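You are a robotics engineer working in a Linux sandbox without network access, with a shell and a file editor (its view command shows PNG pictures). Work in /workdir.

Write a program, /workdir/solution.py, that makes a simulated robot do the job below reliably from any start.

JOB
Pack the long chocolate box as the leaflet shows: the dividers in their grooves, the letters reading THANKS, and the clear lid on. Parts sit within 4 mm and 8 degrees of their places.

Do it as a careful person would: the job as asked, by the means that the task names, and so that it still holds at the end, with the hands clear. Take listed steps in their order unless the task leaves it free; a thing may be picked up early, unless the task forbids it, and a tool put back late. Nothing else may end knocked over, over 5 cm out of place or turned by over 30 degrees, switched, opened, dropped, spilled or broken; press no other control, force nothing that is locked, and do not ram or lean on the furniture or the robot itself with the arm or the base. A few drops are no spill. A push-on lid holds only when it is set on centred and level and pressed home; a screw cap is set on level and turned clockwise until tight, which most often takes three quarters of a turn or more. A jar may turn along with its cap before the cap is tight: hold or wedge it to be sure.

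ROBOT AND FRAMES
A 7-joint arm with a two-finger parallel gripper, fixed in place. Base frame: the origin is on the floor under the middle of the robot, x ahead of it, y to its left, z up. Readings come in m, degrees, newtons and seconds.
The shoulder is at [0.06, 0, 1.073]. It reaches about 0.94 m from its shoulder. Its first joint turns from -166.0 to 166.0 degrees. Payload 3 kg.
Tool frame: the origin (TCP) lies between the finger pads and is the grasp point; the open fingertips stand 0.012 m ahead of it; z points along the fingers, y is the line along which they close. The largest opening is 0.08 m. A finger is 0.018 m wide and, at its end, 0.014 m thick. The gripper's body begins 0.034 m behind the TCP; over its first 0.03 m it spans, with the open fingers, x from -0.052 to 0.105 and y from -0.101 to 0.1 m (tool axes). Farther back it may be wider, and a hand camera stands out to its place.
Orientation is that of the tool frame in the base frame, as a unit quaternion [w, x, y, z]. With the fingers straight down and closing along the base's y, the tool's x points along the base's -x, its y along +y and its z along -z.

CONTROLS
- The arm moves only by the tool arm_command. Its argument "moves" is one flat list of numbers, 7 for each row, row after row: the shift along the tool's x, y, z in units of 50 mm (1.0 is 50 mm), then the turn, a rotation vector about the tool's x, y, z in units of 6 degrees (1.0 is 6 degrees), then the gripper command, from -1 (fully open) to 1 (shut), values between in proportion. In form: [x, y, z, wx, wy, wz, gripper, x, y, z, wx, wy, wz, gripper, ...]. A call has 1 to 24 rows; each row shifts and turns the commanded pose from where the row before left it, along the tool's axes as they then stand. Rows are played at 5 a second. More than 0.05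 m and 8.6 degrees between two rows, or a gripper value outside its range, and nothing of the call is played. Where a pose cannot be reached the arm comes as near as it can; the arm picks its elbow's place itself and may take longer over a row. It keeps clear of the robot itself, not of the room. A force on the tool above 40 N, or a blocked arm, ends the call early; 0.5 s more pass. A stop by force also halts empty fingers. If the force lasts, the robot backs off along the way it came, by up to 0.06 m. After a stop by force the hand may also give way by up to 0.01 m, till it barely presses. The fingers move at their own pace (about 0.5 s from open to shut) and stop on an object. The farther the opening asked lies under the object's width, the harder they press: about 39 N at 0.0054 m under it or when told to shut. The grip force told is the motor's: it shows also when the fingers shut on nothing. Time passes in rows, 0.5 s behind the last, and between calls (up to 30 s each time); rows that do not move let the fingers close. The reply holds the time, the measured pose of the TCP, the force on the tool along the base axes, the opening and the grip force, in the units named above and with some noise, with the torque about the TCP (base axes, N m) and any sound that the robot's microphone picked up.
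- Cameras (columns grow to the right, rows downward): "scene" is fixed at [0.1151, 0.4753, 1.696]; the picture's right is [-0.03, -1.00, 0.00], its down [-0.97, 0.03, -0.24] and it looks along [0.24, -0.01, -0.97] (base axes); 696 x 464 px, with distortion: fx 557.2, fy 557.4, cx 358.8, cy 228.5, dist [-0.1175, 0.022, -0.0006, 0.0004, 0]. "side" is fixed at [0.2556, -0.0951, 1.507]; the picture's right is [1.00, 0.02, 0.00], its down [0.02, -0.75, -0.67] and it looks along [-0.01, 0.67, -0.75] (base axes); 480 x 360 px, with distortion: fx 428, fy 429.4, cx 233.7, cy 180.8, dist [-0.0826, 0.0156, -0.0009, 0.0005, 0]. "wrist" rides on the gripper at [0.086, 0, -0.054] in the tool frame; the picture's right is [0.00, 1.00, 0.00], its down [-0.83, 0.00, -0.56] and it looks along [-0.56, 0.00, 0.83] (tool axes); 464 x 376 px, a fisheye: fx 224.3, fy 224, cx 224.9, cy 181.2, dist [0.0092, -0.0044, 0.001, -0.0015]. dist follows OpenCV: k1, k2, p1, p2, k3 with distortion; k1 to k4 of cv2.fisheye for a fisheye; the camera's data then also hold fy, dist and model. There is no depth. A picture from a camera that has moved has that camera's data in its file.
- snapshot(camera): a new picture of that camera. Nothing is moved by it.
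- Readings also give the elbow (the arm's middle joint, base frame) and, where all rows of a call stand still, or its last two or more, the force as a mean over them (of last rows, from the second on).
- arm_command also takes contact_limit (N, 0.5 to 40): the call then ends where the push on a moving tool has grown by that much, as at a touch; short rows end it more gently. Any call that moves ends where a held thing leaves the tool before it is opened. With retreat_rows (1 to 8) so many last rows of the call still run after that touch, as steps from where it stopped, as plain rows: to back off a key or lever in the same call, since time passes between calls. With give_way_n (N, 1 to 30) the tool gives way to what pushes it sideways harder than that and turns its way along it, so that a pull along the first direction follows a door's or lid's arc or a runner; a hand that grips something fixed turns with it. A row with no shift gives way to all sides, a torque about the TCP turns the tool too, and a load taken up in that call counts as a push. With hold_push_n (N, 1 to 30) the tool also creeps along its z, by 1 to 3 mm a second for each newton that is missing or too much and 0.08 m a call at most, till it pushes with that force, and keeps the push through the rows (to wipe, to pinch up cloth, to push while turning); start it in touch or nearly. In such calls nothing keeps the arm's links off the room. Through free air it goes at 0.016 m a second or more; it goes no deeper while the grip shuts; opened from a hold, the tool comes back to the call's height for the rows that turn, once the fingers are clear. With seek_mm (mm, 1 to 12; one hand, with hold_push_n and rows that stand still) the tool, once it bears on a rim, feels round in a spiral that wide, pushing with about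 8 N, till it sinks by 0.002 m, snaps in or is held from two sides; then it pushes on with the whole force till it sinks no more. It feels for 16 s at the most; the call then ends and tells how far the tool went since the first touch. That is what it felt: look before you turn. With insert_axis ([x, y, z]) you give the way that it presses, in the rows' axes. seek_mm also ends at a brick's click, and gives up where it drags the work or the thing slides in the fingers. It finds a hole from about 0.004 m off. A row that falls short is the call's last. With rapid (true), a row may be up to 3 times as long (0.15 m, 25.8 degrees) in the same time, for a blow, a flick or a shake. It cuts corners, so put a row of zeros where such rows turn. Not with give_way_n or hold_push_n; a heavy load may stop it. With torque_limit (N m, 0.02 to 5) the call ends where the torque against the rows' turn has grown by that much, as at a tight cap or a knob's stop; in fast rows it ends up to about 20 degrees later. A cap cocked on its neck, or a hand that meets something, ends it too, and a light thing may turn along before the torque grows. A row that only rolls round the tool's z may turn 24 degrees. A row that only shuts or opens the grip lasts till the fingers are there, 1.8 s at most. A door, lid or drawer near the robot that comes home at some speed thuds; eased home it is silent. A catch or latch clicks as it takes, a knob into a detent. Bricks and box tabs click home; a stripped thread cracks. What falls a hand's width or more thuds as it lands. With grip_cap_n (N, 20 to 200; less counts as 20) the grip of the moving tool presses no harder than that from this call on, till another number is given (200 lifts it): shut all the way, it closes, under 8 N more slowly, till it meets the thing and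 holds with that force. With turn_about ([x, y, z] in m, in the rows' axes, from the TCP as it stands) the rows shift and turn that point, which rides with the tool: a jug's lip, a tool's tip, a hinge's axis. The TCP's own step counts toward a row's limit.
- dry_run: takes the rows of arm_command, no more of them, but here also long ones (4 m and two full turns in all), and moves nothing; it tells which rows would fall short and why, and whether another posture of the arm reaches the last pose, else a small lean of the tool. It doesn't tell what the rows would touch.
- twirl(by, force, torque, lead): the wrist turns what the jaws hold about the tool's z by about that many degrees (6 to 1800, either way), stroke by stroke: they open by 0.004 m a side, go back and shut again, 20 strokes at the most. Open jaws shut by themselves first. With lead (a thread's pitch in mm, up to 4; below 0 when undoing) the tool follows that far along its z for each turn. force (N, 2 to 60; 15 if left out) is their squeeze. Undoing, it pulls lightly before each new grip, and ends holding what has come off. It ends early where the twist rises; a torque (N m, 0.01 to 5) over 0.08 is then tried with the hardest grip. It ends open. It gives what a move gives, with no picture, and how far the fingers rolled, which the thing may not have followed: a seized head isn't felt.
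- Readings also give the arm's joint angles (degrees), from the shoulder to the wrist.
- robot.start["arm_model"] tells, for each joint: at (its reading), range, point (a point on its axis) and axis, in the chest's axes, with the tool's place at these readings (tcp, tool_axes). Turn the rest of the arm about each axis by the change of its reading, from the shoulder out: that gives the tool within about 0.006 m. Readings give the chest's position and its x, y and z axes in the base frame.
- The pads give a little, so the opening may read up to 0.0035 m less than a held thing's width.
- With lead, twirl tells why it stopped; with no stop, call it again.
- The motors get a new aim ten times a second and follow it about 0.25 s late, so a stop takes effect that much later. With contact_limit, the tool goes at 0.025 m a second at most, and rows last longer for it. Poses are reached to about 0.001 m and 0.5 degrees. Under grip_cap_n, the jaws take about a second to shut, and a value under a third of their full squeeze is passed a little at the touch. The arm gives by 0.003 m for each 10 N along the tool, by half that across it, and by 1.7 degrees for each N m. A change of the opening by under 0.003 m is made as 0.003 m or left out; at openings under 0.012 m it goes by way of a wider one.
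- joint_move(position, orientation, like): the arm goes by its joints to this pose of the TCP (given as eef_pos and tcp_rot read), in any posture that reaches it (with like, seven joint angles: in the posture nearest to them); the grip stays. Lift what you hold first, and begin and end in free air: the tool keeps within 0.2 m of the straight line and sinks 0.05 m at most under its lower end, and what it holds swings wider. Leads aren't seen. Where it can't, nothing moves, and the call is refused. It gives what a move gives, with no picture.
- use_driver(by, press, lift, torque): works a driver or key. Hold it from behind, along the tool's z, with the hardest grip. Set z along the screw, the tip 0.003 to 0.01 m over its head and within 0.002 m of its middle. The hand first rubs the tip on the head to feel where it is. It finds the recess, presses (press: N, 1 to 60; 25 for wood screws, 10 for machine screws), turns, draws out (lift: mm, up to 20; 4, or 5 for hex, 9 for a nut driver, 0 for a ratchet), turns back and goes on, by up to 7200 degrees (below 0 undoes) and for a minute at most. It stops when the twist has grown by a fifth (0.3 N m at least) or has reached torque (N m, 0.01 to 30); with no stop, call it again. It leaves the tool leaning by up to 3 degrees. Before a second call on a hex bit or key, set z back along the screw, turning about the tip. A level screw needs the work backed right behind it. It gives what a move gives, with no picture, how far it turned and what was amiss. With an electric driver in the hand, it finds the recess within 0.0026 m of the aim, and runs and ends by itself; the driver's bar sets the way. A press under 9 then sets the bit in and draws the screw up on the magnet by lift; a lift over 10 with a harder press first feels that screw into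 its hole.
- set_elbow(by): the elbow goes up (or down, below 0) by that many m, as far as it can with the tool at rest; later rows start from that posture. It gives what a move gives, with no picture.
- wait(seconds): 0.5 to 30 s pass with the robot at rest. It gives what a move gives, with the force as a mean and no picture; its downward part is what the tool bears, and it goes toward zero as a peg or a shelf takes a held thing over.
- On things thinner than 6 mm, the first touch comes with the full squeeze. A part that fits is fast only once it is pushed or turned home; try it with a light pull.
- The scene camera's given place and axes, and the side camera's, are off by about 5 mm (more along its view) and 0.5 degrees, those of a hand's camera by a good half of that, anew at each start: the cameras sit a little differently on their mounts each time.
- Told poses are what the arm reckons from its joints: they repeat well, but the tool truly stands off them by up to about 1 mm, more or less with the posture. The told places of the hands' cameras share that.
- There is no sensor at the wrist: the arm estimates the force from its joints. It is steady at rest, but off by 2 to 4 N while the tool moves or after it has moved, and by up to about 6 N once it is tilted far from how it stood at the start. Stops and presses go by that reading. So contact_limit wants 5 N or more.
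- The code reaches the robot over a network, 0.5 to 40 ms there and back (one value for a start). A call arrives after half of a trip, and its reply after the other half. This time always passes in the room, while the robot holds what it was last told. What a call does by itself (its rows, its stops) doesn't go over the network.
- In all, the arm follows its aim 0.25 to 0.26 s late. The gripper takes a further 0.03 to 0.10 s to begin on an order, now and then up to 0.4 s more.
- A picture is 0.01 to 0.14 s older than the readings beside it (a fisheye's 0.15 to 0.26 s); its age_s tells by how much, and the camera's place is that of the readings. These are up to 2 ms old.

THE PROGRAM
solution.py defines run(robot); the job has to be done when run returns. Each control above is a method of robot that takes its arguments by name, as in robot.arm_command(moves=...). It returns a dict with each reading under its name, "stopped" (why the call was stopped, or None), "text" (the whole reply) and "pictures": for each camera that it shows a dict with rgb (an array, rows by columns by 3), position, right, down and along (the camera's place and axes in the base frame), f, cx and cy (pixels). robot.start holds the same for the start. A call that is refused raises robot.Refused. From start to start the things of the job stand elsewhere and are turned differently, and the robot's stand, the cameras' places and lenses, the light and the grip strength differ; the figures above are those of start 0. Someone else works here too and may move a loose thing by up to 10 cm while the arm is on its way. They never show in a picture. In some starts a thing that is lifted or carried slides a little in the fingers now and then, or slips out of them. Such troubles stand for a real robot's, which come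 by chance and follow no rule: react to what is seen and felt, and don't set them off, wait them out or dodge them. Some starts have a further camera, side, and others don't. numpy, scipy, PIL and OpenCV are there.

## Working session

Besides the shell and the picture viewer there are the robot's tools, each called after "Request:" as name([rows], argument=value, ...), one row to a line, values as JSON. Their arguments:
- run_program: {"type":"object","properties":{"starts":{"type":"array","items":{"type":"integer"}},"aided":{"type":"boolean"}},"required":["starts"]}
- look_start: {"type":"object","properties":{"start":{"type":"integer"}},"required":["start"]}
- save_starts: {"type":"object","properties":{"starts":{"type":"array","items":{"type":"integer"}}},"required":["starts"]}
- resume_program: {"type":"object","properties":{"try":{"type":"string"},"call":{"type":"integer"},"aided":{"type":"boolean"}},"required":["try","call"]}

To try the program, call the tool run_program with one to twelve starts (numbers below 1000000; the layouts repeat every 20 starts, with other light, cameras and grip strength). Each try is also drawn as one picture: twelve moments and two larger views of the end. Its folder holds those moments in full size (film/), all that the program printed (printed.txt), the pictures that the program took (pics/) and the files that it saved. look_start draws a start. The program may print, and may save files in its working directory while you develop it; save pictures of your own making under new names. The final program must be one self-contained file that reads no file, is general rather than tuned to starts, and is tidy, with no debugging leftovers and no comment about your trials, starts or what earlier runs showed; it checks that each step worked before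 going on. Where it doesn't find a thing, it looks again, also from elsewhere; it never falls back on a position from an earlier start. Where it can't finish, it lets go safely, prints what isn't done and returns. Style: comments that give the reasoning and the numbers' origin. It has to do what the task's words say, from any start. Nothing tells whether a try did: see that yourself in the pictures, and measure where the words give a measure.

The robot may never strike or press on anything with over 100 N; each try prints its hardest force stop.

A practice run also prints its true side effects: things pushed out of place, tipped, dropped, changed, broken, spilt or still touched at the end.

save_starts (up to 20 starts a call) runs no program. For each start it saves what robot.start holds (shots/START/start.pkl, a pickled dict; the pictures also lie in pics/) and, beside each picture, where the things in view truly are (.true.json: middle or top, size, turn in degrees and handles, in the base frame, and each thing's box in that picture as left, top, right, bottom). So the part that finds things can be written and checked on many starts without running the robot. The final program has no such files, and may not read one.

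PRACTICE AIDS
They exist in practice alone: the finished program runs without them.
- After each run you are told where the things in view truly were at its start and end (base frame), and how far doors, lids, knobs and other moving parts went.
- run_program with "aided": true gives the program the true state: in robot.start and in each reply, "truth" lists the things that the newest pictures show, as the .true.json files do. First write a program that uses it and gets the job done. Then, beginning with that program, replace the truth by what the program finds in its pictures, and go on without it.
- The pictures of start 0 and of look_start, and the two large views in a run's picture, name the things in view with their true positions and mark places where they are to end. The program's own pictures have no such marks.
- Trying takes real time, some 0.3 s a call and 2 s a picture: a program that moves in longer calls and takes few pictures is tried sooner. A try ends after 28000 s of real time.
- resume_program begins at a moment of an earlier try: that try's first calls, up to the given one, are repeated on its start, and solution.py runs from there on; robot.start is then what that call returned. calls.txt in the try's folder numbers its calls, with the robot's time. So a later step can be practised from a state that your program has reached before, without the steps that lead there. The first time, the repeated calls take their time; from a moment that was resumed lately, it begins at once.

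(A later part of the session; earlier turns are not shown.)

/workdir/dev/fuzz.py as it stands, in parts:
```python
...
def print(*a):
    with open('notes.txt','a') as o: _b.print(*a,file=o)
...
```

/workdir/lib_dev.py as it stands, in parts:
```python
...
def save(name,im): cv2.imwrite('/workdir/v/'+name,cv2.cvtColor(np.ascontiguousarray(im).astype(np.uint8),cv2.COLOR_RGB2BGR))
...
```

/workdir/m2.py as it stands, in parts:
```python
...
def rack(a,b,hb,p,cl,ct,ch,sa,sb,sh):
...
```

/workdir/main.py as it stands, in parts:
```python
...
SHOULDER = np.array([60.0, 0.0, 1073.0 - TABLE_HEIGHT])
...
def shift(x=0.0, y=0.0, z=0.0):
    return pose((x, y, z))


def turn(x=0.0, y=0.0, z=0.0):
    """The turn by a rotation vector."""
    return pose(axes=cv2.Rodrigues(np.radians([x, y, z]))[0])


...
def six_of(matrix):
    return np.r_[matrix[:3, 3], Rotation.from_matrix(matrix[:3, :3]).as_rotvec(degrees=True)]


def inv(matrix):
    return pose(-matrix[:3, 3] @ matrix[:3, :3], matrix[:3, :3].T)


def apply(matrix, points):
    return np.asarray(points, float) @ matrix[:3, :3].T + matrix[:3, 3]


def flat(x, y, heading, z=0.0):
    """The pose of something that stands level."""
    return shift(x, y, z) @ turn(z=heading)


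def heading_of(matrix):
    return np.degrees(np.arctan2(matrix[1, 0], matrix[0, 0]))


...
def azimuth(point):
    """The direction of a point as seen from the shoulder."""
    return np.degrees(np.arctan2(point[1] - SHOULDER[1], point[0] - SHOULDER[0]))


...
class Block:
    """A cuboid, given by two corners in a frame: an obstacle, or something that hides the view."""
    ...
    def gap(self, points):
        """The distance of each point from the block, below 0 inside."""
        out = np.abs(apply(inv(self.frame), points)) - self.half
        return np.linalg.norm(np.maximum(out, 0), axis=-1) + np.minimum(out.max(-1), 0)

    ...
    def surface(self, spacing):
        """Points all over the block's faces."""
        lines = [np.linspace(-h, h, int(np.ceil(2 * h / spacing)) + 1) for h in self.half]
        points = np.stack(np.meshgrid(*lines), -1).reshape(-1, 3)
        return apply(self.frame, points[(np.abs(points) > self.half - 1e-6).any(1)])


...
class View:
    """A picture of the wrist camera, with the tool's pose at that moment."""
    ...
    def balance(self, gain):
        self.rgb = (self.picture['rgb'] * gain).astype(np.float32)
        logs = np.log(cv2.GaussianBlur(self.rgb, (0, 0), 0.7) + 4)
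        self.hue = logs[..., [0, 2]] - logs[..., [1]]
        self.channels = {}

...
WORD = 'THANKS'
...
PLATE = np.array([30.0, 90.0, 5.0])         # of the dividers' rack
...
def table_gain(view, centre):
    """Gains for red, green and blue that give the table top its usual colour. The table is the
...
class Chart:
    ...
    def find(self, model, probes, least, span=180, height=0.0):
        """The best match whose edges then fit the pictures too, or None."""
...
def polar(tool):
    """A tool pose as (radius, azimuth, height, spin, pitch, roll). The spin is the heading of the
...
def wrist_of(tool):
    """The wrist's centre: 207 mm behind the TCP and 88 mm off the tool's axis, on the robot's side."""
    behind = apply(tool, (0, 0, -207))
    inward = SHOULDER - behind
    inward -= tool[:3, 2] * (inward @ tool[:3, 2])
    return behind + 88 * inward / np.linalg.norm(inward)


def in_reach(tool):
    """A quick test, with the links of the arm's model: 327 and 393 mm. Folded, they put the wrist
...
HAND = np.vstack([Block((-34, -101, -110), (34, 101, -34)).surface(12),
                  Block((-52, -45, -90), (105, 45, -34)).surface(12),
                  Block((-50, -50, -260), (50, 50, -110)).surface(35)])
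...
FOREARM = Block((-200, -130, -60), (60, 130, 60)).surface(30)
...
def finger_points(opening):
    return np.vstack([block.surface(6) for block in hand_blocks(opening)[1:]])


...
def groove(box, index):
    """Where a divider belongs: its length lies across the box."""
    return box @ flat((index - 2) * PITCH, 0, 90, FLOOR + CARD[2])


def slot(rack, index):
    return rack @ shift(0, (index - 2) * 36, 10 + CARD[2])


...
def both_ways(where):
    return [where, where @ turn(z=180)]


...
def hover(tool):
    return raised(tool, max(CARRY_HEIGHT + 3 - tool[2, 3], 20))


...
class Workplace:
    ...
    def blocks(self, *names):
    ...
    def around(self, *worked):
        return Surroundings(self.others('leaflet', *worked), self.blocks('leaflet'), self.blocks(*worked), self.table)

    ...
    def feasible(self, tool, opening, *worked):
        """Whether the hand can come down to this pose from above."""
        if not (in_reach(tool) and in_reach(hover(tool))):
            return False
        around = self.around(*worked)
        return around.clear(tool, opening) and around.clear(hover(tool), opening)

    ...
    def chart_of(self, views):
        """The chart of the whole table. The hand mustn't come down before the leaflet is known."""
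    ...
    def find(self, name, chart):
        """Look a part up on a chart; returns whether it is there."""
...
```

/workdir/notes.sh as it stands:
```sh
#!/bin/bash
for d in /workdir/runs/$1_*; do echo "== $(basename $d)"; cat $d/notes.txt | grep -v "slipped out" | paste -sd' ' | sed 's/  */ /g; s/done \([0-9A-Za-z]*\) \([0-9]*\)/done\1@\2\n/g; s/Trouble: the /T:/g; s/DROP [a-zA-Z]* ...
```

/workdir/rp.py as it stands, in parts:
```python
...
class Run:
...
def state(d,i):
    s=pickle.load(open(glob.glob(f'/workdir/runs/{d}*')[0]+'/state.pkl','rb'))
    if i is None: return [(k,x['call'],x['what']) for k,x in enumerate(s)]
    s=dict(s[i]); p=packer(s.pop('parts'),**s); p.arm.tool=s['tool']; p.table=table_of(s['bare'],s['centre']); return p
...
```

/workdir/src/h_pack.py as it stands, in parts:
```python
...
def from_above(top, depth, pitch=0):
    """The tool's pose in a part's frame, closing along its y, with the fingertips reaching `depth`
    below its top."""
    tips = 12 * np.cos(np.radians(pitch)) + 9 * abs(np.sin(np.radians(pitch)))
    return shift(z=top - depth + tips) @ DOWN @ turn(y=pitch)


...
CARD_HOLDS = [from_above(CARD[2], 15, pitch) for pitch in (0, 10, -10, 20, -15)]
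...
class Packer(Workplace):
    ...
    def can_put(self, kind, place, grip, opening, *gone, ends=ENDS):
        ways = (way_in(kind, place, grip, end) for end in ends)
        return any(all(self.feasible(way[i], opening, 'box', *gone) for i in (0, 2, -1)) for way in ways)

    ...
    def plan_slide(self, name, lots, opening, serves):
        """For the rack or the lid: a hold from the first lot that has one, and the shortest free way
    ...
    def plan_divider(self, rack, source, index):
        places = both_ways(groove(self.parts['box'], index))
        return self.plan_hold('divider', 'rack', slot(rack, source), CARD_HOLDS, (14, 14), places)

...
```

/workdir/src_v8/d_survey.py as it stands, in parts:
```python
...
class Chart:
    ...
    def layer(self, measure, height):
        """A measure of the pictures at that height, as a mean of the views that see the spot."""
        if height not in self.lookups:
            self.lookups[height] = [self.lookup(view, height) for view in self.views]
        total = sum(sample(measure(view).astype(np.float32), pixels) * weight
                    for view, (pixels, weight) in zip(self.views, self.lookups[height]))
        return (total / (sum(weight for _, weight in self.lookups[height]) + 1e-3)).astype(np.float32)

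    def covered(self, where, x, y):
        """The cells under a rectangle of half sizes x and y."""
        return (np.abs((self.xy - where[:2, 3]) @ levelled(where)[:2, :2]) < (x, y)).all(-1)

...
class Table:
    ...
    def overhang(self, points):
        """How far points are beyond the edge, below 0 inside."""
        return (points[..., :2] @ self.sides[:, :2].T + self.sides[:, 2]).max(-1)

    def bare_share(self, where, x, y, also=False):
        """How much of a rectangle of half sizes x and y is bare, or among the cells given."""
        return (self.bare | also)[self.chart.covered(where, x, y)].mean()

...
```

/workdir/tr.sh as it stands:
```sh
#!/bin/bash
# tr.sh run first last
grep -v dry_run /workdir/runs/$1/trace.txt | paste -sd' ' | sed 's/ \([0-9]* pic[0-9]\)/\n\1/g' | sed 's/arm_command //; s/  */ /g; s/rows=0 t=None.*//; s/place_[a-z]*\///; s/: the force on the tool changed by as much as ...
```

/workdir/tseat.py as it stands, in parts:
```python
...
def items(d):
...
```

```bash
cd /workdir && cp -r runs/036_* keep/ && ./notes.sh 036
```

```text
== 036_start0
 DROP 39 card [-71 2 16] lean -0 xup 0 pics 11 14 miss ([0.1, 0.6, 0.5], 0) [0.31] done0@54
 DROP 70 card [-36 -2 16] lean 0 xup 0 pics 18 21 miss ([0.1, 1.0, 0.8], 0) [0.28] done1@85
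 DROP 98 card [ 1 -2 22] lean 1 xup 21 pics 24 27 miss ([0.2, 0.2, 1.0], 24) [0.25] faces call 113 seat 0.39 ([0.2, 0.6, 1.1], 0) done2@147
 DROP 163 card [36 -1 22] lean 0 xup 23 pics 36 39 miss ([-0.4, 0.1, 0.2], 23) [0.3] faces call 178 seat 0.37 ([-0.5, 0.7, 0.8], 0) done3@212
 DROP 250 card [71 -2 24] lean -2 xup -26 pics 52 55 miss ([1.0, 0.5, -0.7], 25) [0.34] faces call 265 seat 0.37 ([-0.3, 0.4, 1.3], 0) done4@299

== 036_start13
 DROP 39 card [-59 0 19] lean 90 xup 0 pics 11 14 miss ([-0.2, 0.4, 0.7], 90) [0.58] edges 2 call 54 card [ 66 -82 0] lean 90 xup -0 pics 15 18 miss ([0.0, 1.2, 0.9], 90) [1.25] edges 1 call 83 T:fingers met something on the way to the divider card [ 67 -82 1] lean 90 xup 0 pics 19 22 miss ([-0.3, 1.0, -0.0], 90) [1.25] edges 1 call 103 card [-158 -335 6] lean 65 xup 0 pics 23 26 miss ([-0.4, 0.5, 1.6], 62) [0.87] edges 0 call 130 card [ -55 -345 13] lean -3 xup -0 pics 27 30 miss ([0.5, 0.7, 0.4], 0) [0.72] faces call 157 seat 0.35 ([0.2, 0.8, 0.1], 0) done0@190
 DROP 204 card [-36 1 24] lean 0 xup -22 pics 38 41 miss ([-0.2, 0.9, -0.9], 23) [0.33] faces call 219 seat 0.39 ([-0.1, 0.9, 0.0], 0) done1@252
 DROP 265 card [-0 1 17] lean 0 xup 0 pics 49 52 miss ([-0.5, 0.6, -0.1], 0) [0.32] done2@280
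 DROP 296 card [36 1 23] lean -0 xup -23 pics 56 59 miss ([0.0, 0.9, 0.1], 23) [0.31] faces call 311 seat 0.32 ([-0.2, 0.3, 0.7], 0) done3@344
 DROP 360 card [71 2 17] lean -0 xup -0 pics 68 71 miss ([-0.6, 1.0, -0.3], 0) [0.3] done4@375

== 036_start21
 DROP 37 card [-72 1 23] lean 0 xup -21 pics 10 13 miss ([-0.2, -1.7, 0.3], 23) [0.31] faces call 52 seat 0.36 ([0.7, -1.2, 0.1], 0) done0@86
 DROP 100 card [-37 -0 22] lean -0 xup 23 pics 21 24 miss ([0.6, -0.9, 1.0], 23) [0.32] faces call 115 seat 0.34 ([2.2, 0.3, -0.0], 0) done1@149
 DROP 168 card [ 0 -1 17] lean 0 xup 0 pics 34 37 miss ([1.3, 0.4, -0.8], 0) [0.26] done2@183
 DROP 199 card [45 1 17] lean 90 xup -0 pics 41 44 miss ([0.8, -0.8, 1.4], 90) [0.43] edges 2 call 214 card [ 232 -188 -0] lean 90 xup 0 pics 45 48 miss ([0.8, -1.1, 1.0], 90) [1.22] edges 2 call 242 T:fingers met something on the way to the divider card [ 233 -188 1] lean 90 xup -0 pics 49 52 miss ([0.2, -0.4, 0.0], 90) [1.17] edges 1 call 262 T:fingers met something on the way to the divider card [ 232 -189 0] lean 90 xup 0 pics 53 56 miss ([0.9, -0.8, 0.5], 90) [1.22] edges 1 call 282 card [-270 -49 6] lean 65 xup -1 pics 57 60 miss ([1.0, -0.3, 1.3], 118) [0.88] edges 1 call 309 card [-258 -83 6] lean 65 xup -1 pics 61 64 miss ([1.6, 0.6, 1.1], 117) [0.89] edges 0 call 336 card [-277 -191 12] lean 0 xup 0 pics 65 68 miss ([0.3, -0.7, 1.3], 180) [0.75] faces call 363 seat 0.37 ([0.8, -0.2, 1.0], 180) done3@396
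 DROP 412 card [71 1 25] lean -0 xup -22 pics 77 80 miss ([0.6, 0.2, -1.0], 23) [0.34] faces call 427 seat 0.36 ([1.8, 0.0, 1.0], 0) done4@461

== 036_start3
 DROP 39 card [-71 -1 17] lean -0 xup -0 pics 11 14 miss ([0.4, 0.0, -0.2], 0) [0.32] done0@54
 DROP 68 card [-35 -1 17] lean 0 xup -0 pics 17 20 miss ([1.0, -0.5, -0.4], 0) [0.33] done1@83
 DROP 99 card [ 0 -0 17] lean 0 xup 0 pics 24 27 miss ([0.8, 0.5, 0.0], 0) [0.31] done2@114
 DROP 130 card [36 -1 17] lean -0 xup 0 pics 31 34 miss ([0.5, -0.2, -0.5], 0) [0.24] done3@145
 DROP 161 card [71 -1 17] lean 1 xup -0 pics 38 45 miss ([-0.6, -0.5, 0.2], 0) [0.23, 0.2] done4@188

== 036_start4
 card [-137 113 26] lean 0 xup 0 pics 9 12 miss ([0.1, -0.6, -5.7], 0) [0.3] faces call 46 DROP 70 card [-70 1 25] lean 1 xup -23 pics 16 19 miss ([-0.4, -1.1, -1.9], 23) [0.29] faces call 85 seat 0.2 ([0.4, -1.5, -1.0], 0) done0@119
 DROP 135 card [-35 -1 25] lean -0 xup 22 pics 28 31 miss ([0.1, 0.1, -0.9], 23) [0.32] faces call 150 seat 0.32 ([0.2, 0.7, -0.2], 0) done1@183
 DROP 199 card [ 0 1 26] lean -0 xup -12 pics 40 43 miss ([-0.3, 0.3, 0.2], 12) [0.39] faces call 214 seat 0.36 ([-0.2, -0.6, 0.2], 0) done2@247
 DROP 260 card [36 -2 17] lean -0 xup -0 pics 51 54 miss ([0.7, 0.1, -0.2], 0) [0.26] done3@275
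 DROP 289 card [71 1 24] lean -2 xup -25 pics 57 60 miss ([-0.1, -0.3, -1.4], 23) [0.3] faces call 304 seat 0.27 ([-0.0, 0.6, 0.7], 0) done4@337

== 036_start6
 DROP 37 card [-72 -1 24] lean -1 xup -23 pics 10 13 miss ([0.5, -0.7, 0.4], 24) [0.27] faces call 52 seat 0.42 ([-0.6, -0.8, 0.2], 0) done0@86
 DROP 99 card [-35 0 25] lean 0 xup -22 pics 21 24 miss ([0.3, 0.1, -1.5], 23) [0.3] faces call 114 seat 0.35 ([-0.4, -0.7, 0.5], 0) done1@148
 DROP 161 card [-15 51 -0] lean 90 xup -0 pics 32 35 miss ([0.0, -0.7, 1.3], 90) [1.01] Trouble: there is no way to take the fallen divider card [-14 51 2] lean 90 xup -0 pics 36 39 miss ([0.2, -0.5, -0.4], 90) [1.05] edges 2 call 189 card [-70 -85 0] lean 90 xup 0 pics 40 43 miss ([-0.2, 0.3, 0.7], 90) [1.28] edges 1 call 216 T:fingers met something on the way to the divider card [-70 -85 1] lean 90 xup -0 pics 44 47 miss ([-0.4, 0.1, 0.5], 90) [1.23] edges 1 call 236 card [-167 -35 1] lean 90 xup -0 pics 48 51 miss ([-0.1, 0.0, 0.7], 90) [1.25] edges 1 call 261 T:fingers met something on the way to the divider card [-167 -36 0] lean 90 xup -0 pics 52 55 miss ([-0.1, -0.4, 1.0], 90) [1.26] edges 2 call 282 T:fingers met something on the way to the divider card [-167 -35 0] lean 90 xup -0 pics 56 59 miss ([-0.2, -0.2, 0.7], 90) [1.25] edges 1 call 303 T:fingers met something on the way to the divider card [-169 -35 0] lean 90 xup 0 pics 60 63 miss ([-0.2, -0.3, 1.3], 90) [1.16] Trouble: there is no way to take the fallen divider card [-167 -36 1] lean 90 xup -0 pics 64 67 miss ([0.2, -0.4, 0.8], 90) [1.25] edges 1 call 337 T:fingers met something on the way to the divider card [-167 -36 1] lean 90 xup -0 pics 68 71 miss ([0.1, -0.6, 0.9], 90) [1.23] edges 1 call 357 T:fingers met something on the way to the divider.
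== 036_start7
 DROP 39 card [-71 1 24] lean 0 xup -23 pics 11 14 miss ([-0.2, -0.8, -0.4], 26) [0.32] faces call 54 seat 0.41 ([-1.1, -1.0, -1.8], 0) done0@88
 DROP 104 card [-35 -2 18] lean 1 xup -0 pics 23 26 miss ([1.9, 0.4, -0.7], 0) [0.3] done1@119
 DROP 135 card [-0 -1 17] lean 0 xup 0 pics 30 33 miss ([-0.2, -0.7, 0.0], 0) [0.3] done2@150
 DROP 166 card [35 -1 17] lean 1 xup 0 pics 37 40 miss ([1.6, -1.1, -0.3], 0) [0.28] done3@181
 Trouble: there is no room to slide the rack Trouble: there is no room to slide the rack Trouble: there is no room to slide the rack Trouble: there is no room to slide the rack Trouble: there is no room to slide the rack Trouble: there is no room to slide the rack Trouble: there is no room to slide the rack Trouble: there is no room to slide the rack Trouble: there is no room to slide the rack Trouble: there is no room to slide the rack.
== 036_start8
 DROP 42 card [-85 28 31] lean 2 xup -24 pics 12 15 miss ([0.2, -0.5, -1.2], 21) [0.45] faces call 57 seat 0.38 ([-1.4, -0.1, -0.8], 0) done0@91
 DROP 107 card [-35 -1 17] lean -0 xup 0 pics 24 27 miss ([0.1, -0.7, -1.0], 0) [0.31] done1@122
 DROP 136 card [-1 1 23] lean -0 xup -22 pics 30 33 miss ([-0.5, -0.4, -1.2], 23) [0.35] faces call 151 seat 0.41 ([-0.9, -0.3, -0.3], 0) done2@185
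 DROP 201 card [36 1 25] lean -2 xup -22 pics 42 45 miss ([-1.1, -1.1, -3.0], 23) [0.31] faces call 216 card [ 36 -48 15] lean -3 xup -7 pics 47 50 miss ([-0.5, 0.9, -0.3], 6) [0.46] faces call 250 seat 0.38 ([-0.5, -0.6, -0.5], 0) done3@284
 DROP 320 card [63 -5 18] lean 90 xup 0 pics 63 66 miss ([-1.0, -0.5, -0.1], 90) [0.4] Trouble: there is no way to take the fallen divider card [62 -5 18] lean 90 xup -0 pics 67 70 miss ([-0.8, -0.1, 0.7], 90) [0.43] Trouble: there is no way to take the fallen divider card [63 -5 18] lean 90 xup -0 pics 71 74 miss ([-0.6, -0.3, 0.3], 90) [0.4] Trouble: there is no way to take the fallen divider card [63 -5 18] lean 90 xup -0 pics 75 78 miss ([-0.6, -0.6, 0.1], 90) [0.42] Trouble: there is no way to take the fallen divider card [63 -5 18] lean 90 xup -0 pics 79 82 miss ([-1.3, -0.5, 0.2], 90) [0.42] Trouble: there is no way to take the fallen divider card [62 -5 19] lean 90 xup -0 pics 83 86 miss ([-0.5, -0.6, -0.6], 90) [0.4] Trouble: there is no way to take the fallen divider card [62 -5 18] lean nan xup -0 pics 87 90 miss ([-0.7, -0.1, 0.3], 90) [0.39] Trouble: there is no way to take the fallen divider card [63 -5 19] lean 90 xup -0 pics 91 94 miss ([-0.7, -0.3, 0.0], 90) [0.39] Trouble: there is no way to take the fallen divider card [63 -5 19] lean 90 xup -0 pics 95 98 miss ([-0.9, -0.5, -0.3], 90) [0.35] Trouble: there is no way to take the fallen divider.
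```

```bash
cd /workdir && cat > t7.py <<'EOF'
from rp import *
print(state('036_start7',None))
p=state('036_start7',5); rack=p.parts['rack']; box=p.parts['box']
print({k:(v[:3,3].round(),round(heading_of(v))) for k,v in p.parts.items()},p.slots)
def why(tool,opening,*w):
    a=p.around(*w); out=[]
    for t in (tool,hover(tool)):
        body=apply(t,HAND); pts=np.vstack([body,apply(t,finger_points(opening))])
        wr=wrist_of(t); fa=apply(flat(*wr[:2],azimuth(wr),wr[2]),FOREARM)
        out.append((in_reach(t),round(np.linalg.norm(wr-SHOULDER)),round(a.table.overhang(pts[pts[:,2]<160]).max()),round(min(b.gap(np.vstack([pts,fa])).min() for b in a.tall)),round(min(b.gap(pts).min() for b in a.low)),round(body[:,2].min())))
    return polar(tool)[[0,3,4]].round(),out
for h in CARD_HOLDS:
    for w in (h,turn(z=180)@h): print(why(slot(rack,4)@w,14,'rack'),[p.can_put('divider',pl,inv(w),14,'rack') for pl in both_ways(groove(box,4))])
for y in (0,45,-45,75,-75):
    for s in (90,-90): print(y,s,why(rack@flat(0,y,s)@from_above(10,7),74,'rack'))
vac=p.table.chart.covered(rack,45,105)
for y in (-15,-30,-45,-60):
    r=rack@shift(y=y); print(y,p.plan_divider(r,4,4) is not None,p.table.bare_share(r,30,90,vac))
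im=np.dstack([p.table.bare*255,vac*200,vac*0]); save('a.png',im)
EOF
python t7.py; sed -n 1,178p src/d_survey.py | sed -n '1,60p;135,178p'
```

```text
[(0, 0, ('survey',)), (1, 23, ('place_divider', 0)), (2, 88, ('place_divider', 1)), (3, 119, ('place_divider', 2)), (4, 150, ('place_divider', 3)), (5, 181, ('place_divider', 4))]
{'leaflet': (array([480., 655.,   3.]), -44), 'box': (array([351., 544.,  -0.]), -57), 'rack': (array([243., 722.,  -1.]), -57), 'lid': (array([431., 622.,  15.]), -44), 'T': (array([225., 429.,  15.]), 0), 'H': (array([532., 492.,  15.]), 0), 'A': (array([337., 429.,  15.]), 0), 'N': (array([527., 337.,  15.]), 0), 'K': (array([217., 514.,  15.]), 0), 'S': (array([302., 384.,  15.]), 0)} {4}
(array([799., 231.,  -0.]), [(False, 720, 23, -1, 35, 66), (False, 714, 23, -1, 71, 109)]) [True, True]
(array([799., 411.,  -0.]), [(False, 720, 23, -1, 40, 66), (False, 714, 23, -1, 71, 109)]) [True, True]
(array([799., 231.,  10.]), [(False, 742, 30, -1, 49, 58), (False, 737, 29, -1, 70, 99)]) [True, True]
(array([799., 411.,  10.]), [(False, 700, 20, -1, 31, 58), (False, 694, 20, 0, 70, 99)]) [True, True]
(array([799., 231., -10.]), [(np.True_, 700, 20, -1, 18, 49), (np.True_, 694, 20, 0, 59, 90)]) [True, True]
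(array([799., 411., -10.]), [(False, 742, 30, -1, 52, 49), (False, 737, 29, -1, 70, 90)]) [True, True]
(array([799., 231.,  20.]), [(False, 767, 38, -1, 59, 48), (False, 762, 36, 0, 70, 89)]) [True, True]
(array([799., 411.,  20.]), [(False, 684, 17, -1, 21, 48), (False, 677, 17, 3, 60, 89)]) [True, True]
(array([799., 231., -15.]), [(np.True_, 692, 19, -1, 9, 39), (np.True_, 685, 19, 2, 50, 81)]) [True, False]
(array([799., 411., -15.]), [(False, 754, 34, -1, 58, 39), (False, 750, 32, 0, 70, 81)]) [False, True]
0 90 (array([744., 317.,  -0.]), [(np.True_, 669, -34, 30, 27, 48), (np.True_, 660, -34, 58, 64, 109)])
0 -90 (array([744., 137.,  -0.]), [(np.True_, 669, -71, 77, 27, 48), (np.True_, 660, -71, 105, 64, 109)])
45 90 (array([778., 319.,  -0.]), [(np.True_, 702, 6, -1, 17, 48), (np.True_, 694, 6, 18, 45, 109)])
45 -90 (array([778., 139.,  -0.]), [(np.True_, 702, -31, 38, 17, 48), (np.True_, 694, -31, 65, 45, 109)])
-45 90 (array([712., 315.,  -0.]), [(np.True_, 638, -74, 70, 30, 48), (np.True_, 628, -74, 98, 67, 109)])
-45 -90 (array([712., 135.,  -0.]), [(np.True_, 638, -111, 117, 30, 48), (np.True_, 628, -111, 145, 67, 109)])
75 90 (array([801., 321.,  -0.]), [(False, 725, 34, -1, 11, 48), (False, 716, 34, -1, 40, 109)])
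75 -90 (array([801., 141.,  -0.]), [(False, 725, -4, 11, 11, 48), (False, 716, -4, 38, 40, 109)])
-75 90 (array([691., 313.,  -0.]), [(np.True_, 618, -100, 96, 33, 48), (np.True_, 607, -100, 125, 76, 109)])
-75 -90 (array([691., 133.,  -0.]), [(np.True_, 618, -87, 146, 33, 48), (np.True_, 607, -87, 172, 76, 109)])
-15 False 1.0
-30 True 1.0
-45 True 1.0
-60 True 1.0

# --------------------------------------------------------------------------------------- survey

def table_gain(view, centre):
    """Gains for red, green and blue that give the table top its usual colour. The table is the
    commonest colour around the middle of the work."""
    grid = np.mgrid[-250:250:5, -250:250:5, 0:1].reshape(3, 100, 100).transpose(1, 2, 0) + (*centre, 0)
    pixels, seen = view.project(grid), view.sees(grid)
    colours, hues = sample(view.rgb, pixels)[seen], sample(view.hue, pixels)[seen]
    bluish = hues[:, 1] - hues[:, 0] > np.percentile(hues[:, 1] - hues[:, 0], 80) - 0.08
    return TABLE_RGB / np.median(colours[bluish], 0)


def likeness(view, name, width):
    """How like the named colour each pixel is, from 0 to 1."""
    return np.exp(-0.5 * ((view.hue - np.float32(HUES[name])) ** 2).sum(-1) / width ** 2)


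def whiteness(view):
    return ramp(likeness(view, 'white', 0.12), 0.1, 0.5) * ramp(view.channel('light'), 100, 140)


def tableness(view):
    return ramp(likeness(view, 'table', 0.08), 0.2, 0.6) * ramp(view.channel('light'), 30, 50)


def gold_lines(view):
    yellow = view.channel('yellow')
    return ramp(cv2.GaussianBlur(yellow, (0, 0), 0.7) - cv2.medianBlur(yellow, 5), 2, 12)


def letter_colour(view, letter, darkest=30):
    """How surely a pixel is the letter's. Its glossy sides take on much of the table's colour, so
    half the way to its hue is enough, unless that is the very hue of another letter."""
    least = 55 if letter == 'N' else 40
    rival = np.max([likeness(view, other, 0.1) for other in WORD if other != letter], 0)
    return (ramp(view.channel(letter), least - 10, least + 10) * (1 - ramp(rival, 0.2, 0.5))
            * ramp(view.channel('light'), darkest, 1.5 * darkest))


class Chart:
    """The table seen from straight above, put together from several views."""
    CELL, REACH = 2.5, 600

    def __init__(self, views, centre):
        self.views, self.origin = views, np.subtract(centre, self.REACH)
        line = np.arange(0, 2 * self.REACH, self.CELL)
        self.xy = np.stack(np.meshgrid(line, line), -1) + self.origin
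        self.blocks, self.lookups = [], {}

    def hide(self, blocks):
        self.blocks, self.lookups = self.blocks + blocks, {}

    def lookup(self, view, height):
        """The pixel and the weight of each cell, worked out on a coarser grid."""
        size = self.xy.shape[:2]
        coarse = cv2.resize(self.xy, None, fx=0.25, fy=0.25, interpolation=cv2.INTER_AREA)
        points = np.dstack([coarse, np.full(coarse.shape[:2], height)])
        seen = view.sees(points, self.blocks + [block.grown(4) for block in view.hand])
        # Things far out in a picture are small and seen from the side: they count less.
    return chart.find(RACK, block_probes(warm * ~taken, 30, 90), 0.55)


def find_lid(chart, taken):
    lines = chart.layer(gold_lines, 32) * ~taken
    ribbon = chart.layer(lambda view: ramp(view.channel('violet'), 20, 50), 32)
    return chart.find(LID_MODEL, [(lines, 1, [(-108, 108, 22, 25), (-108, 108, -25, -22)]),
                                  (lines, -1, [(-108, 108, -15, 15)]), (ribbon, 0.3, [(-3, 3, -22, 22)])],
                      0.4, height=LID[2])


class Table:
    """The table top as far as it shows: the convex outline of its bare patches."""

    def __init__(self, chart):
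        """Those are the blue patches larger than any tile of the floor."""
        labels, _ = ndimage.label(ndimage.binary_opening(chart.layer(tableness, 0) > 0.6, np.ones((3, 3))))
        self.chart = chart
        self.bare = (labels > 0) & (np.bincount(labels.ravel())[labels] * chart.CELL ** 2 > 80 ** 2)
        if not self.bare.any():
            raise Trouble('the table is not to be seen')
        self.sides = ConvexHull(chart.xy[self.bare]).equations

    def overhang(self, points):
        """How far points are beyond the edge, below 0 inside."""
        return (points[..., :2] @ self.sides[:, :2].T + self.sides[:, 2]).max(-1)

    def bare_share(self, where, x, y, also=False):
        """How much of a rectangle of half sizes x and y is bare, or among the cells given."""
        return (self.bare | also)[self.chart.covered(where, x, y)].mean()

    def open_spots(self, room):
        """Spots 20 mm apart with that much bare table all round."""
        clearing = ndimage.distance_transform_edt(self.bare) * self.chart.CELL
        return self.chart.xy[::8, ::8][clearing[::8, ::8] > room]


def letter_patches(chart, letter, allowed):
    """Likely places of a letter, the best first: letter-sized patches of its colour."""
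    colour = chart.layer(lambda view: letter_colour(view, letter), 22)
    inner, outer = cv2.blur(colour, (11, 11)), cv2.blur(colour, (27, 27))
    score = (inner - 1.5 * outer) * allowed
    return [chart.xy[cell] for cell, value in chart.peaks(score, 3, 40) if value > 0.15]
```

View /workdir/runs/036_start7/film.png

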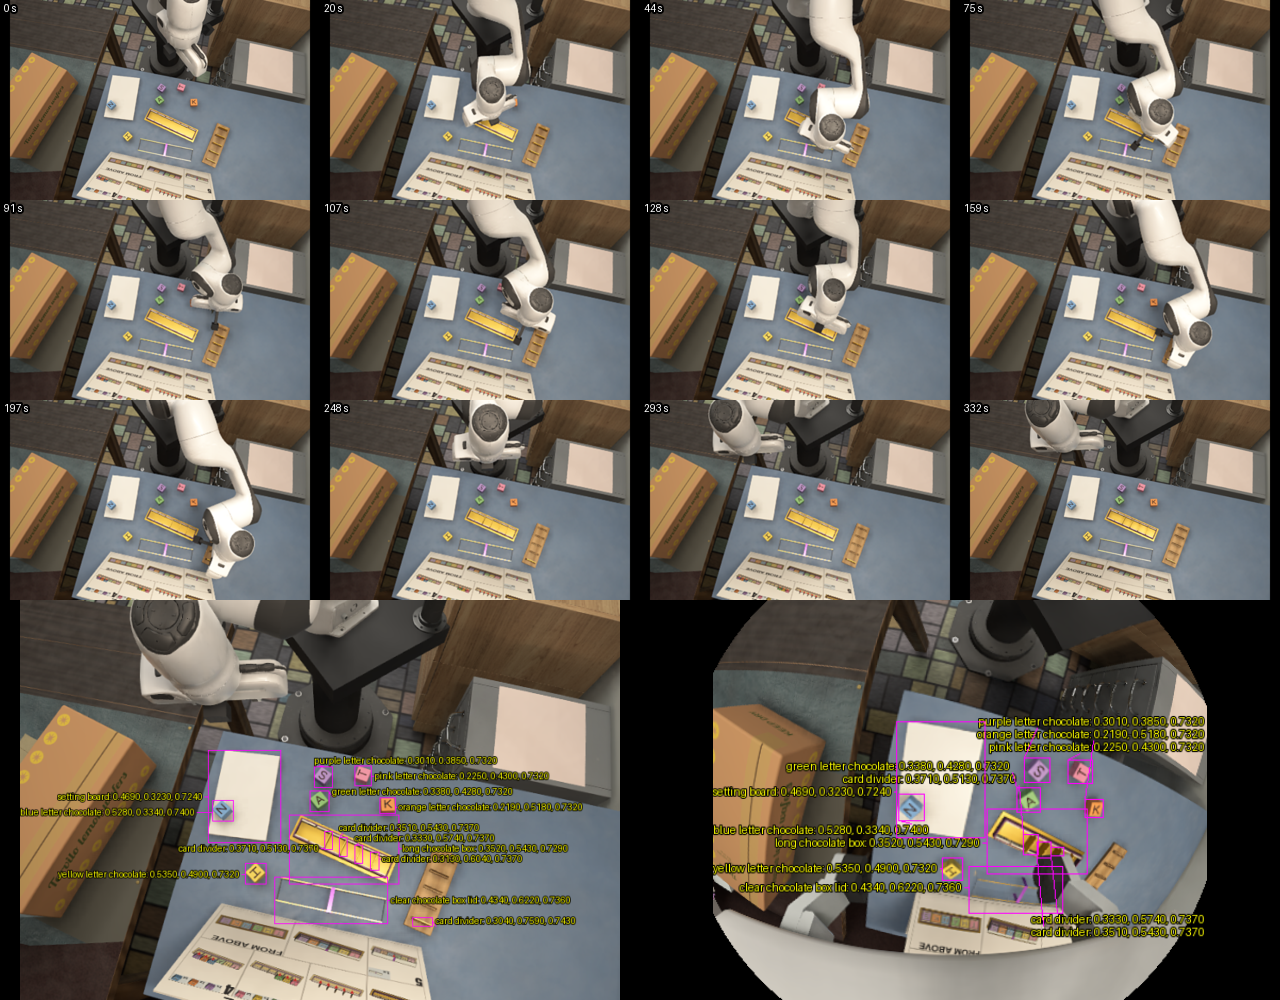

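```bash
cd /workdir && cat > t7.py <<'EOF'
from rp import *
r=Run('036_start7'); 
p=state('036_start7',5); p.alarms=[]
for k in (41,44,47,50):
    V=[View(r.P[i],14,p.mount,1) for i in range(k,k+3)]
    for v in V: v.balance(table_gain(v,v.tool[:2,3]))
    ch=p.chart_of(V)
    print([n for n in ('box','rack','lid',*WORD) if not p.find(n,ch)],[v.tool[2,3].round() for v in V])
    rack=p.parts['rack']; shell=Block(-PLATE,PLATE).surface(10); vac=p.table.chart.covered(rack,45,105)
    print({k:(v[:2,3].round().tolist(),round(heading_of(v))) for k,v in p.parts.items() if k not in WORD})
    for y in (0,-15,-30,-45,-60):
        q=rack@shift(y=y); print(y,p.plan_divider(q,4,4) is not None,p.table.bare_share(q,30,90,vac),{n:round(min(b.gap(apply(q,shell)).min() for b in p.blocks(n))) for n in ('lid','leaflet','box')})
EOF
python t7.py
```

```text
[] [np.float64(310.0), np.float64(310.0), np.float64(309.0)]
{'leaflet': ([480.0, 655.0], -44), 'box': ([352.0, 544.0], -57), 'rack': ([684.0, 88.0], 31), 'lid': ([431.0, 623.0], -44)}
0 False 1.0 {'lid': 387, 'leaflet': 330, 'box': 358}
-15 False 1.0 {'lid': 402, 'leaflet': 343, 'box': 373}
-30 False 0.9171494785631518 {'lid': 417, 'leaflet': 357, 'box': 388}
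-45 False 0.8333333333333334 {'lid': 432, 'leaflet': 371, 'box': 403}
-60 False 0.7502896871378911 {'lid': 447, 'leaflet': 385, 'box': 417}
[] [np.float64(311.0), np.float64(310.0), np.float64(310.0)]
{'leaflet': ([480.0, 655.0], -44), 'box': ([352.0, 545.0], -57), 'rack': ([681.0, 89.0], 31), 'lid': ([433.0, 624.0], -44)}
0 False 1.0 {'lid': 385, 'leaflet': 328, 'box': 355}
-15 False 1.0 {'lid': 400, 'leaflet': 342, 'box': 370}
-30 False 0.9167630057803469 {'lid': 415, 'leaflet': 356, 'box': 385}
-45 False 0.8335260115606936 {'lid': 430, 'leaflet': 369, 'box': 400}
-60 False 0.7501445922498554 {'lid': 445, 'leaflet': 383, 'box': 415}
[] [np.float64(309.0), np.float64(310.0), np.float64(310.0)]
{'leaflet': ([480.0, 655.0], -44), 'box': ([352.0, 544.0], -57), 'rack': ([680.0, 88.0], 31), 'lid': ([432.0, 623.0], -44)}
0 False 1.0 {'lid': 384, 'leaflet': 329, 'box': 355}
-15 False 1.0 {'lid': 399, 'leaflet': 342, 'box': 370}
-30 False 0.9167148640832852 {'lid': 414, 'leaflet': 356, 'box': 385}
-45 False 0.8334297281665702 {'lid': 429, 'leaflet': 370, 'box': 400}
-60 False 0.75 {'lid': 444, 'leaflet': 383, 'box': 415}
[] [np.float64(311.0), np.float64(311.0), np.float64(310.0)]
{'leaflet': ([480.0, 655.0], -44), 'box': ([352.0, 544.0], -57), 'rack': ([682.0, 88.0], 31), 'lid': ([432.0, 623.0], -44)}
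0 False 1.0 {'lid': 385, 'leaflet': 329, 'box': 356}
-15 False 1.0 {'lid': 400, 'leaflet': 343, 'box': 371}
-30 False 0.9172453703703703 {'lid': 415, 'leaflet': 356, 'box': 386}
-45 False 0.8334297281665702 {'lid': 430, 'leaflet': 370, 'box': 401}
-60 False 0.7504342790966995 {'lid': 445, 'leaflet': 384, 'box': 416}
```

```bash
cd /workdir && sed -n 60,136p src/d_survey.py; cat >> t7.py <<'EOF'
L=[ch.layer(lambda v:v.rgb[...,c],10) for c in range(3)]
im=np.dstack(L); im[ch.covered(rack,30,90)&~ch.covered(rack,27,87)]=(255,0,0)
im[abs(p.table.overhang(ch.xy))<1.5]=(0,255,0)
save('a.png',up(im,1.5).clip(0,255))
EOF
python t7.py >/dev/null
```

```text
        # Things far out in a picture are small and seen from the side: they count less.
        weight = seen * (300 / np.linalg.norm(points - view.camera[:3, 3], axis=-1)) ** 4
        return cv2.resize(view.project(points), size), cv2.resize(weight, size)

    def layer(self, measure, height):
        """A measure of the pictures at that height, as a mean of the views that see the spot."""
        if height not in self.lookups:
            self.lookups[height] = [self.lookup(view, height) for view in self.views]
        total = sum(sample(measure(view).astype(np.float32), pixels) * weight
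                    for view, (pixels, weight) in zip(self.views, self.lookups[height]))
        return (total / (sum(weight for _, weight in self.lookups[height]) + 1e-3)).astype(np.float32)

    def covered(self, where, x, y):
        """The cells under a rectangle of half sizes x and y."""
        return (np.abs((self.xy - where[:2, 3]) @ levelled(where)[:2, :2]) < (x, y)).all(-1)

    def peaks(self, score, count, apart):
        """The cells and scores of the best places, each some mm from the better ones."""
        score, found = score.copy(), []
        for _ in range(count):
            cell = np.unravel_index(score.argmax(), score.shape)
            found.append((cell, score[cell]))
            score[np.linalg.norm(self.xy - self.xy[cell], axis=-1) < apart] = -np.inf
        return found

    def match(self, probes, span, count=3):
        """The level poses that suit a template best. A probe is (layer, weight, rectangles); the
        layer's mean over the rectangles (x0, x1, y0, y1) goes into the score with that weight."""
        size = len(self.xy)
        best, angles = np.full((size, size), -np.inf), np.zeros((size, size))
        for angle in np.arange(0, span, 3.0):
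            matrix = cv2.getRotationMatrix2D((size / 2, size / 2), angle, 1)
            score = np.zeros((size, size), np.float32)
            for layer, weight, rectangles in probes:
                turned = cv2.warpAffine(layer, matrix, (size, size))
                for rectangle in rectangles:
                    x0, x1, y0, y1 = np.round(np.divide(rectangle, self.CELL)).astype(int)
                    mean = cv2.blur(turned, (x1 - x0 + 1, y1 - y0 + 1), anchor=(0, 0))
                    score += weight / len(rectangles) * np.roll(mean, (-y0, -x0), (0, 1))
            score = cv2.warpAffine(score, matrix, (size, size), flags=cv2.WARP_INVERSE_MAP)
            angles[score > best] = angle
            best = np.maximum(best, score)
        return [flat(*self.xy[cell], angles[cell]) for cell, _ in self.peaks(best, count, 25)]

    def find(self, model, probes, least, span=180, height=0.0):
        """The best match whose edges then fit the pictures too, or None."""
        for guess in self.match(probes, span):
            where, share = fit(model, self.views, guess @ shift(z=height), (5, 5, 2, 0, 0, 2), self.blocks, 6)
            if share > least:
                return where
        return None


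def block_probes(layer, x, y):
    """A template: the layer is high on a rectangle, and low along its sides and ends."""
    return [(layer, 1, [(-x, x, -y, y)]),
            (layer, -0.5, [(-x, x, y + 5, y + 12), (-x, x, -y - 12, -y - 5)]),
            (layer, -0.5, [(x + 5, x + 12, -y, y), (-x - 12, -x - 5, -y, y)])]


def find_leaflet(chart):
    white, table = chart.layer(whiteness, 0), chart.layer(tableness, 0)
    return chart.find(LEAFLET, [(white, 1.5, [(-205, 205, 5, 30)]), (table, 0.5, [(-205, 205, -20, -5)]),
                                (white, -1, [(-205, 205, -20, -5)]),
                                (white, -0.7, [(218, 240, 0, 20), (-240, -218, 0, 20)])], 0.75, 360)


def find_box(chart, taken):
    solid = chart.layer(lambda view: 1 - np.maximum(tableness(view), whiteness(view)), 10)
    gold = chart.layer(lambda view: ramp(-view.hue[..., 1], 0.35, 0.7), 10)
    return chart.find(BOX, block_probes(solid * ~taken, 115, 29) + block_probes(0.5 * gold, 115, 29), 0.42)


def find_rack(chart, taken):
    warm = chart.layer(lambda view: ramp(view.hue[..., 0] - view.hue[..., 1], 0.1, 0.4), 10)
    return chart.find(RACK, block_probes(warm * ~taken, 30, 90), 0.55)
```

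View /workdir/v/a.png

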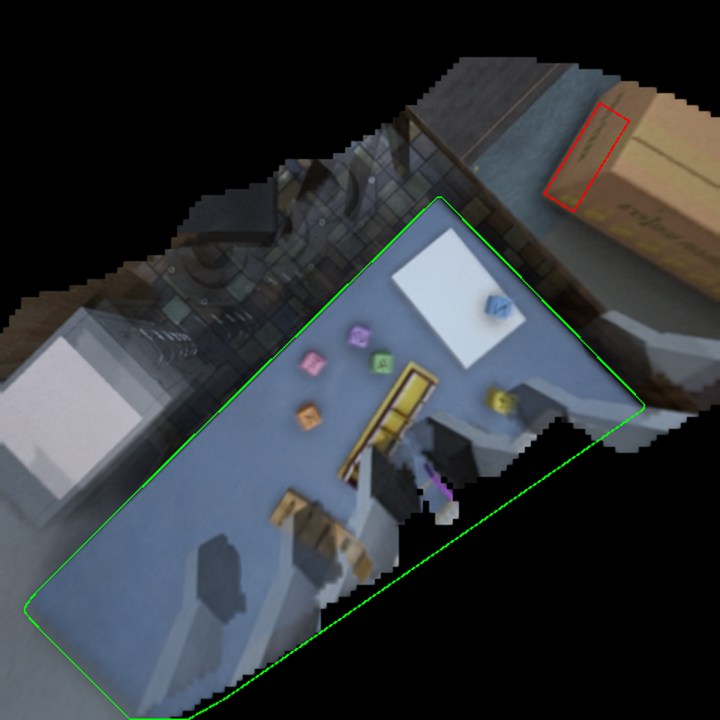

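```bash
cd /workdir && sed -i 's/View(r.P\[i\],14,/View(r.P[i],80,/; s/for k in (41,44,47,50)/for k in (41,44)/' t7.py && python t7.py; ./tr.sh 036_start7 180 192 | cut -c1-160
```

```text
[] [np.float64(310.0), np.float64(310.0), np.float64(309.0)]
{'leaflet': ([479.0, 656.0], -45), 'box': ([352.0, 544.0], -57), 'rack': ([241.0, 721.0], -57), 'lid': ([432.0, 623.0], -44)}
0 False 1.0 {'lid': 44, 'leaflet': 29, 'box': 63}
-15 False 1.0 {'lid': 47, 'leaflet': 44, 'box': 63}
-30 True 1.0 {'lid': 51, 'leaflet': 59, 'box': 63}
-45 True 1.0 {'lid': 54, 'leaflet': 74, 'box': 63}
-60 True 1.0 {'lid': 59, 'leaflet': 89, 'box': 63}
[] [np.float64(311.0), np.float64(310.0), np.float64(310.0)]
{'leaflet': ([480.0, 657.0], -45), 'box': ([351.0, 545.0], -57), 'rack': ([242.0, 724.0], -57), 'lid': ([432.0, 624.0], -44)}
0 False 1.0 {'lid': 46, 'leaflet': 29, 'box': 65}
-15 False 1.0 {'lid': 49, 'leaflet': 44, 'box': 65}
-30 True 1.0 {'lid': 53, 'leaflet': 59, 'box': 65}
-45 True 1.0 {'lid': 56, 'leaflet': 74, 'box': 65}
-60 True 1.0 {'lid': 61, 'leaflet': 89, 'box': 65}
180 pic39 fetch_fallen_divider/_fmd/measure_divider/divider_near/close_views/look_from/go/_fplay/g rows=5 t=212.1 p=[0.329, 0.547, 0.8095] f=[0.1, 0.4, -0.3] w=
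181 pic40 snapshot fetch_fallen_divider/_fmd/measure_divider/divider_near/close_views/look_from/g 
182 pic40 fetch_divider/plan_slide/survey/_fplay/g rows=2 t=221.5 p=[0.3291, 0.547, 0.8094] f=[0.1, 0.4, -0.3] w=0.0802 J5=[7.6, 34.0] miss [-0.1 -0.1 0.1 0. 0.
184 pic40 fetch_divider/plan_slide/survey/look_from/go/_fplay/g rows=11 t=224.2 p=[0.1302, 0.4568, 1.0296] f=[-0.3, -1.1, -2.2] w=0.0802 J5=[5.0, 71.1] miss [-0
185 pic41 snapshot fetch_divider/plan_slide/survey/look_from/g 
187 pic41 fetch_divider/plan_slide/survey/look_from/go/_fplay/g rows=7 t=226.2 p=[0.2903, 0.4014, 1.0299] f=[-0.6, 0.2, -0.7] w=0.0802 J5=[-0.3, 72.0] miss [-0.
188 pic42 snapshot fetch_divider/plan_slide/survey/look_from/g 
190 pic42 fetch_divider/plan_slide/survey/look_from/go/_fplay/g rows=7 t=228.2 p=[0.419, 0.2915, 1.0293] f=[-1.7, 0.2, -0.8] w=0.0802 J5=[-6.1, 71.0] miss [-0.4
191 pic43 snapshot fetch_divider/plan_slide/survey/look_from/g 
192 pic43 fetch_divider/plan_slide/survey/_fplay/g rows=2 t=232.7 p=[0.4188, 0.2917, 1.0293] f=[-2.1, 0.0, -0.7] w=0.0802 J5=[-6.1, 71.0] miss [-0.1 0.3 -0. 0. 
```

```bash
cd /workdir && cat >> t7.py <<'EOF'
print(rack[2,3],[p.feasible(rack@flat(0,y,s)@from_above(10,7),74,'rack') for y in (0,-45) for s in (90,-90)])
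p.survey=lambda:0
p.parts['rack']=flat(*rack[:2,3],heading_of(rack))
print(six_of(inv(rack)@p.plan_slide('rack',[[flat(0,y,s)@from_above(10,7) for y in (0,-45) for s in (90,-90)]],74,lambda r:p.plan_divider(r,4,4) is not None)[1][-1]))
EOF
python t7.py | tail -2
```

```text
-3.3206910774132723 [np.False_, np.False_, np.False_, np.False_]
[ 15.00000008 -29.99999993   3.32069137  -0.00000129   0.00000146  -0.        ]
```

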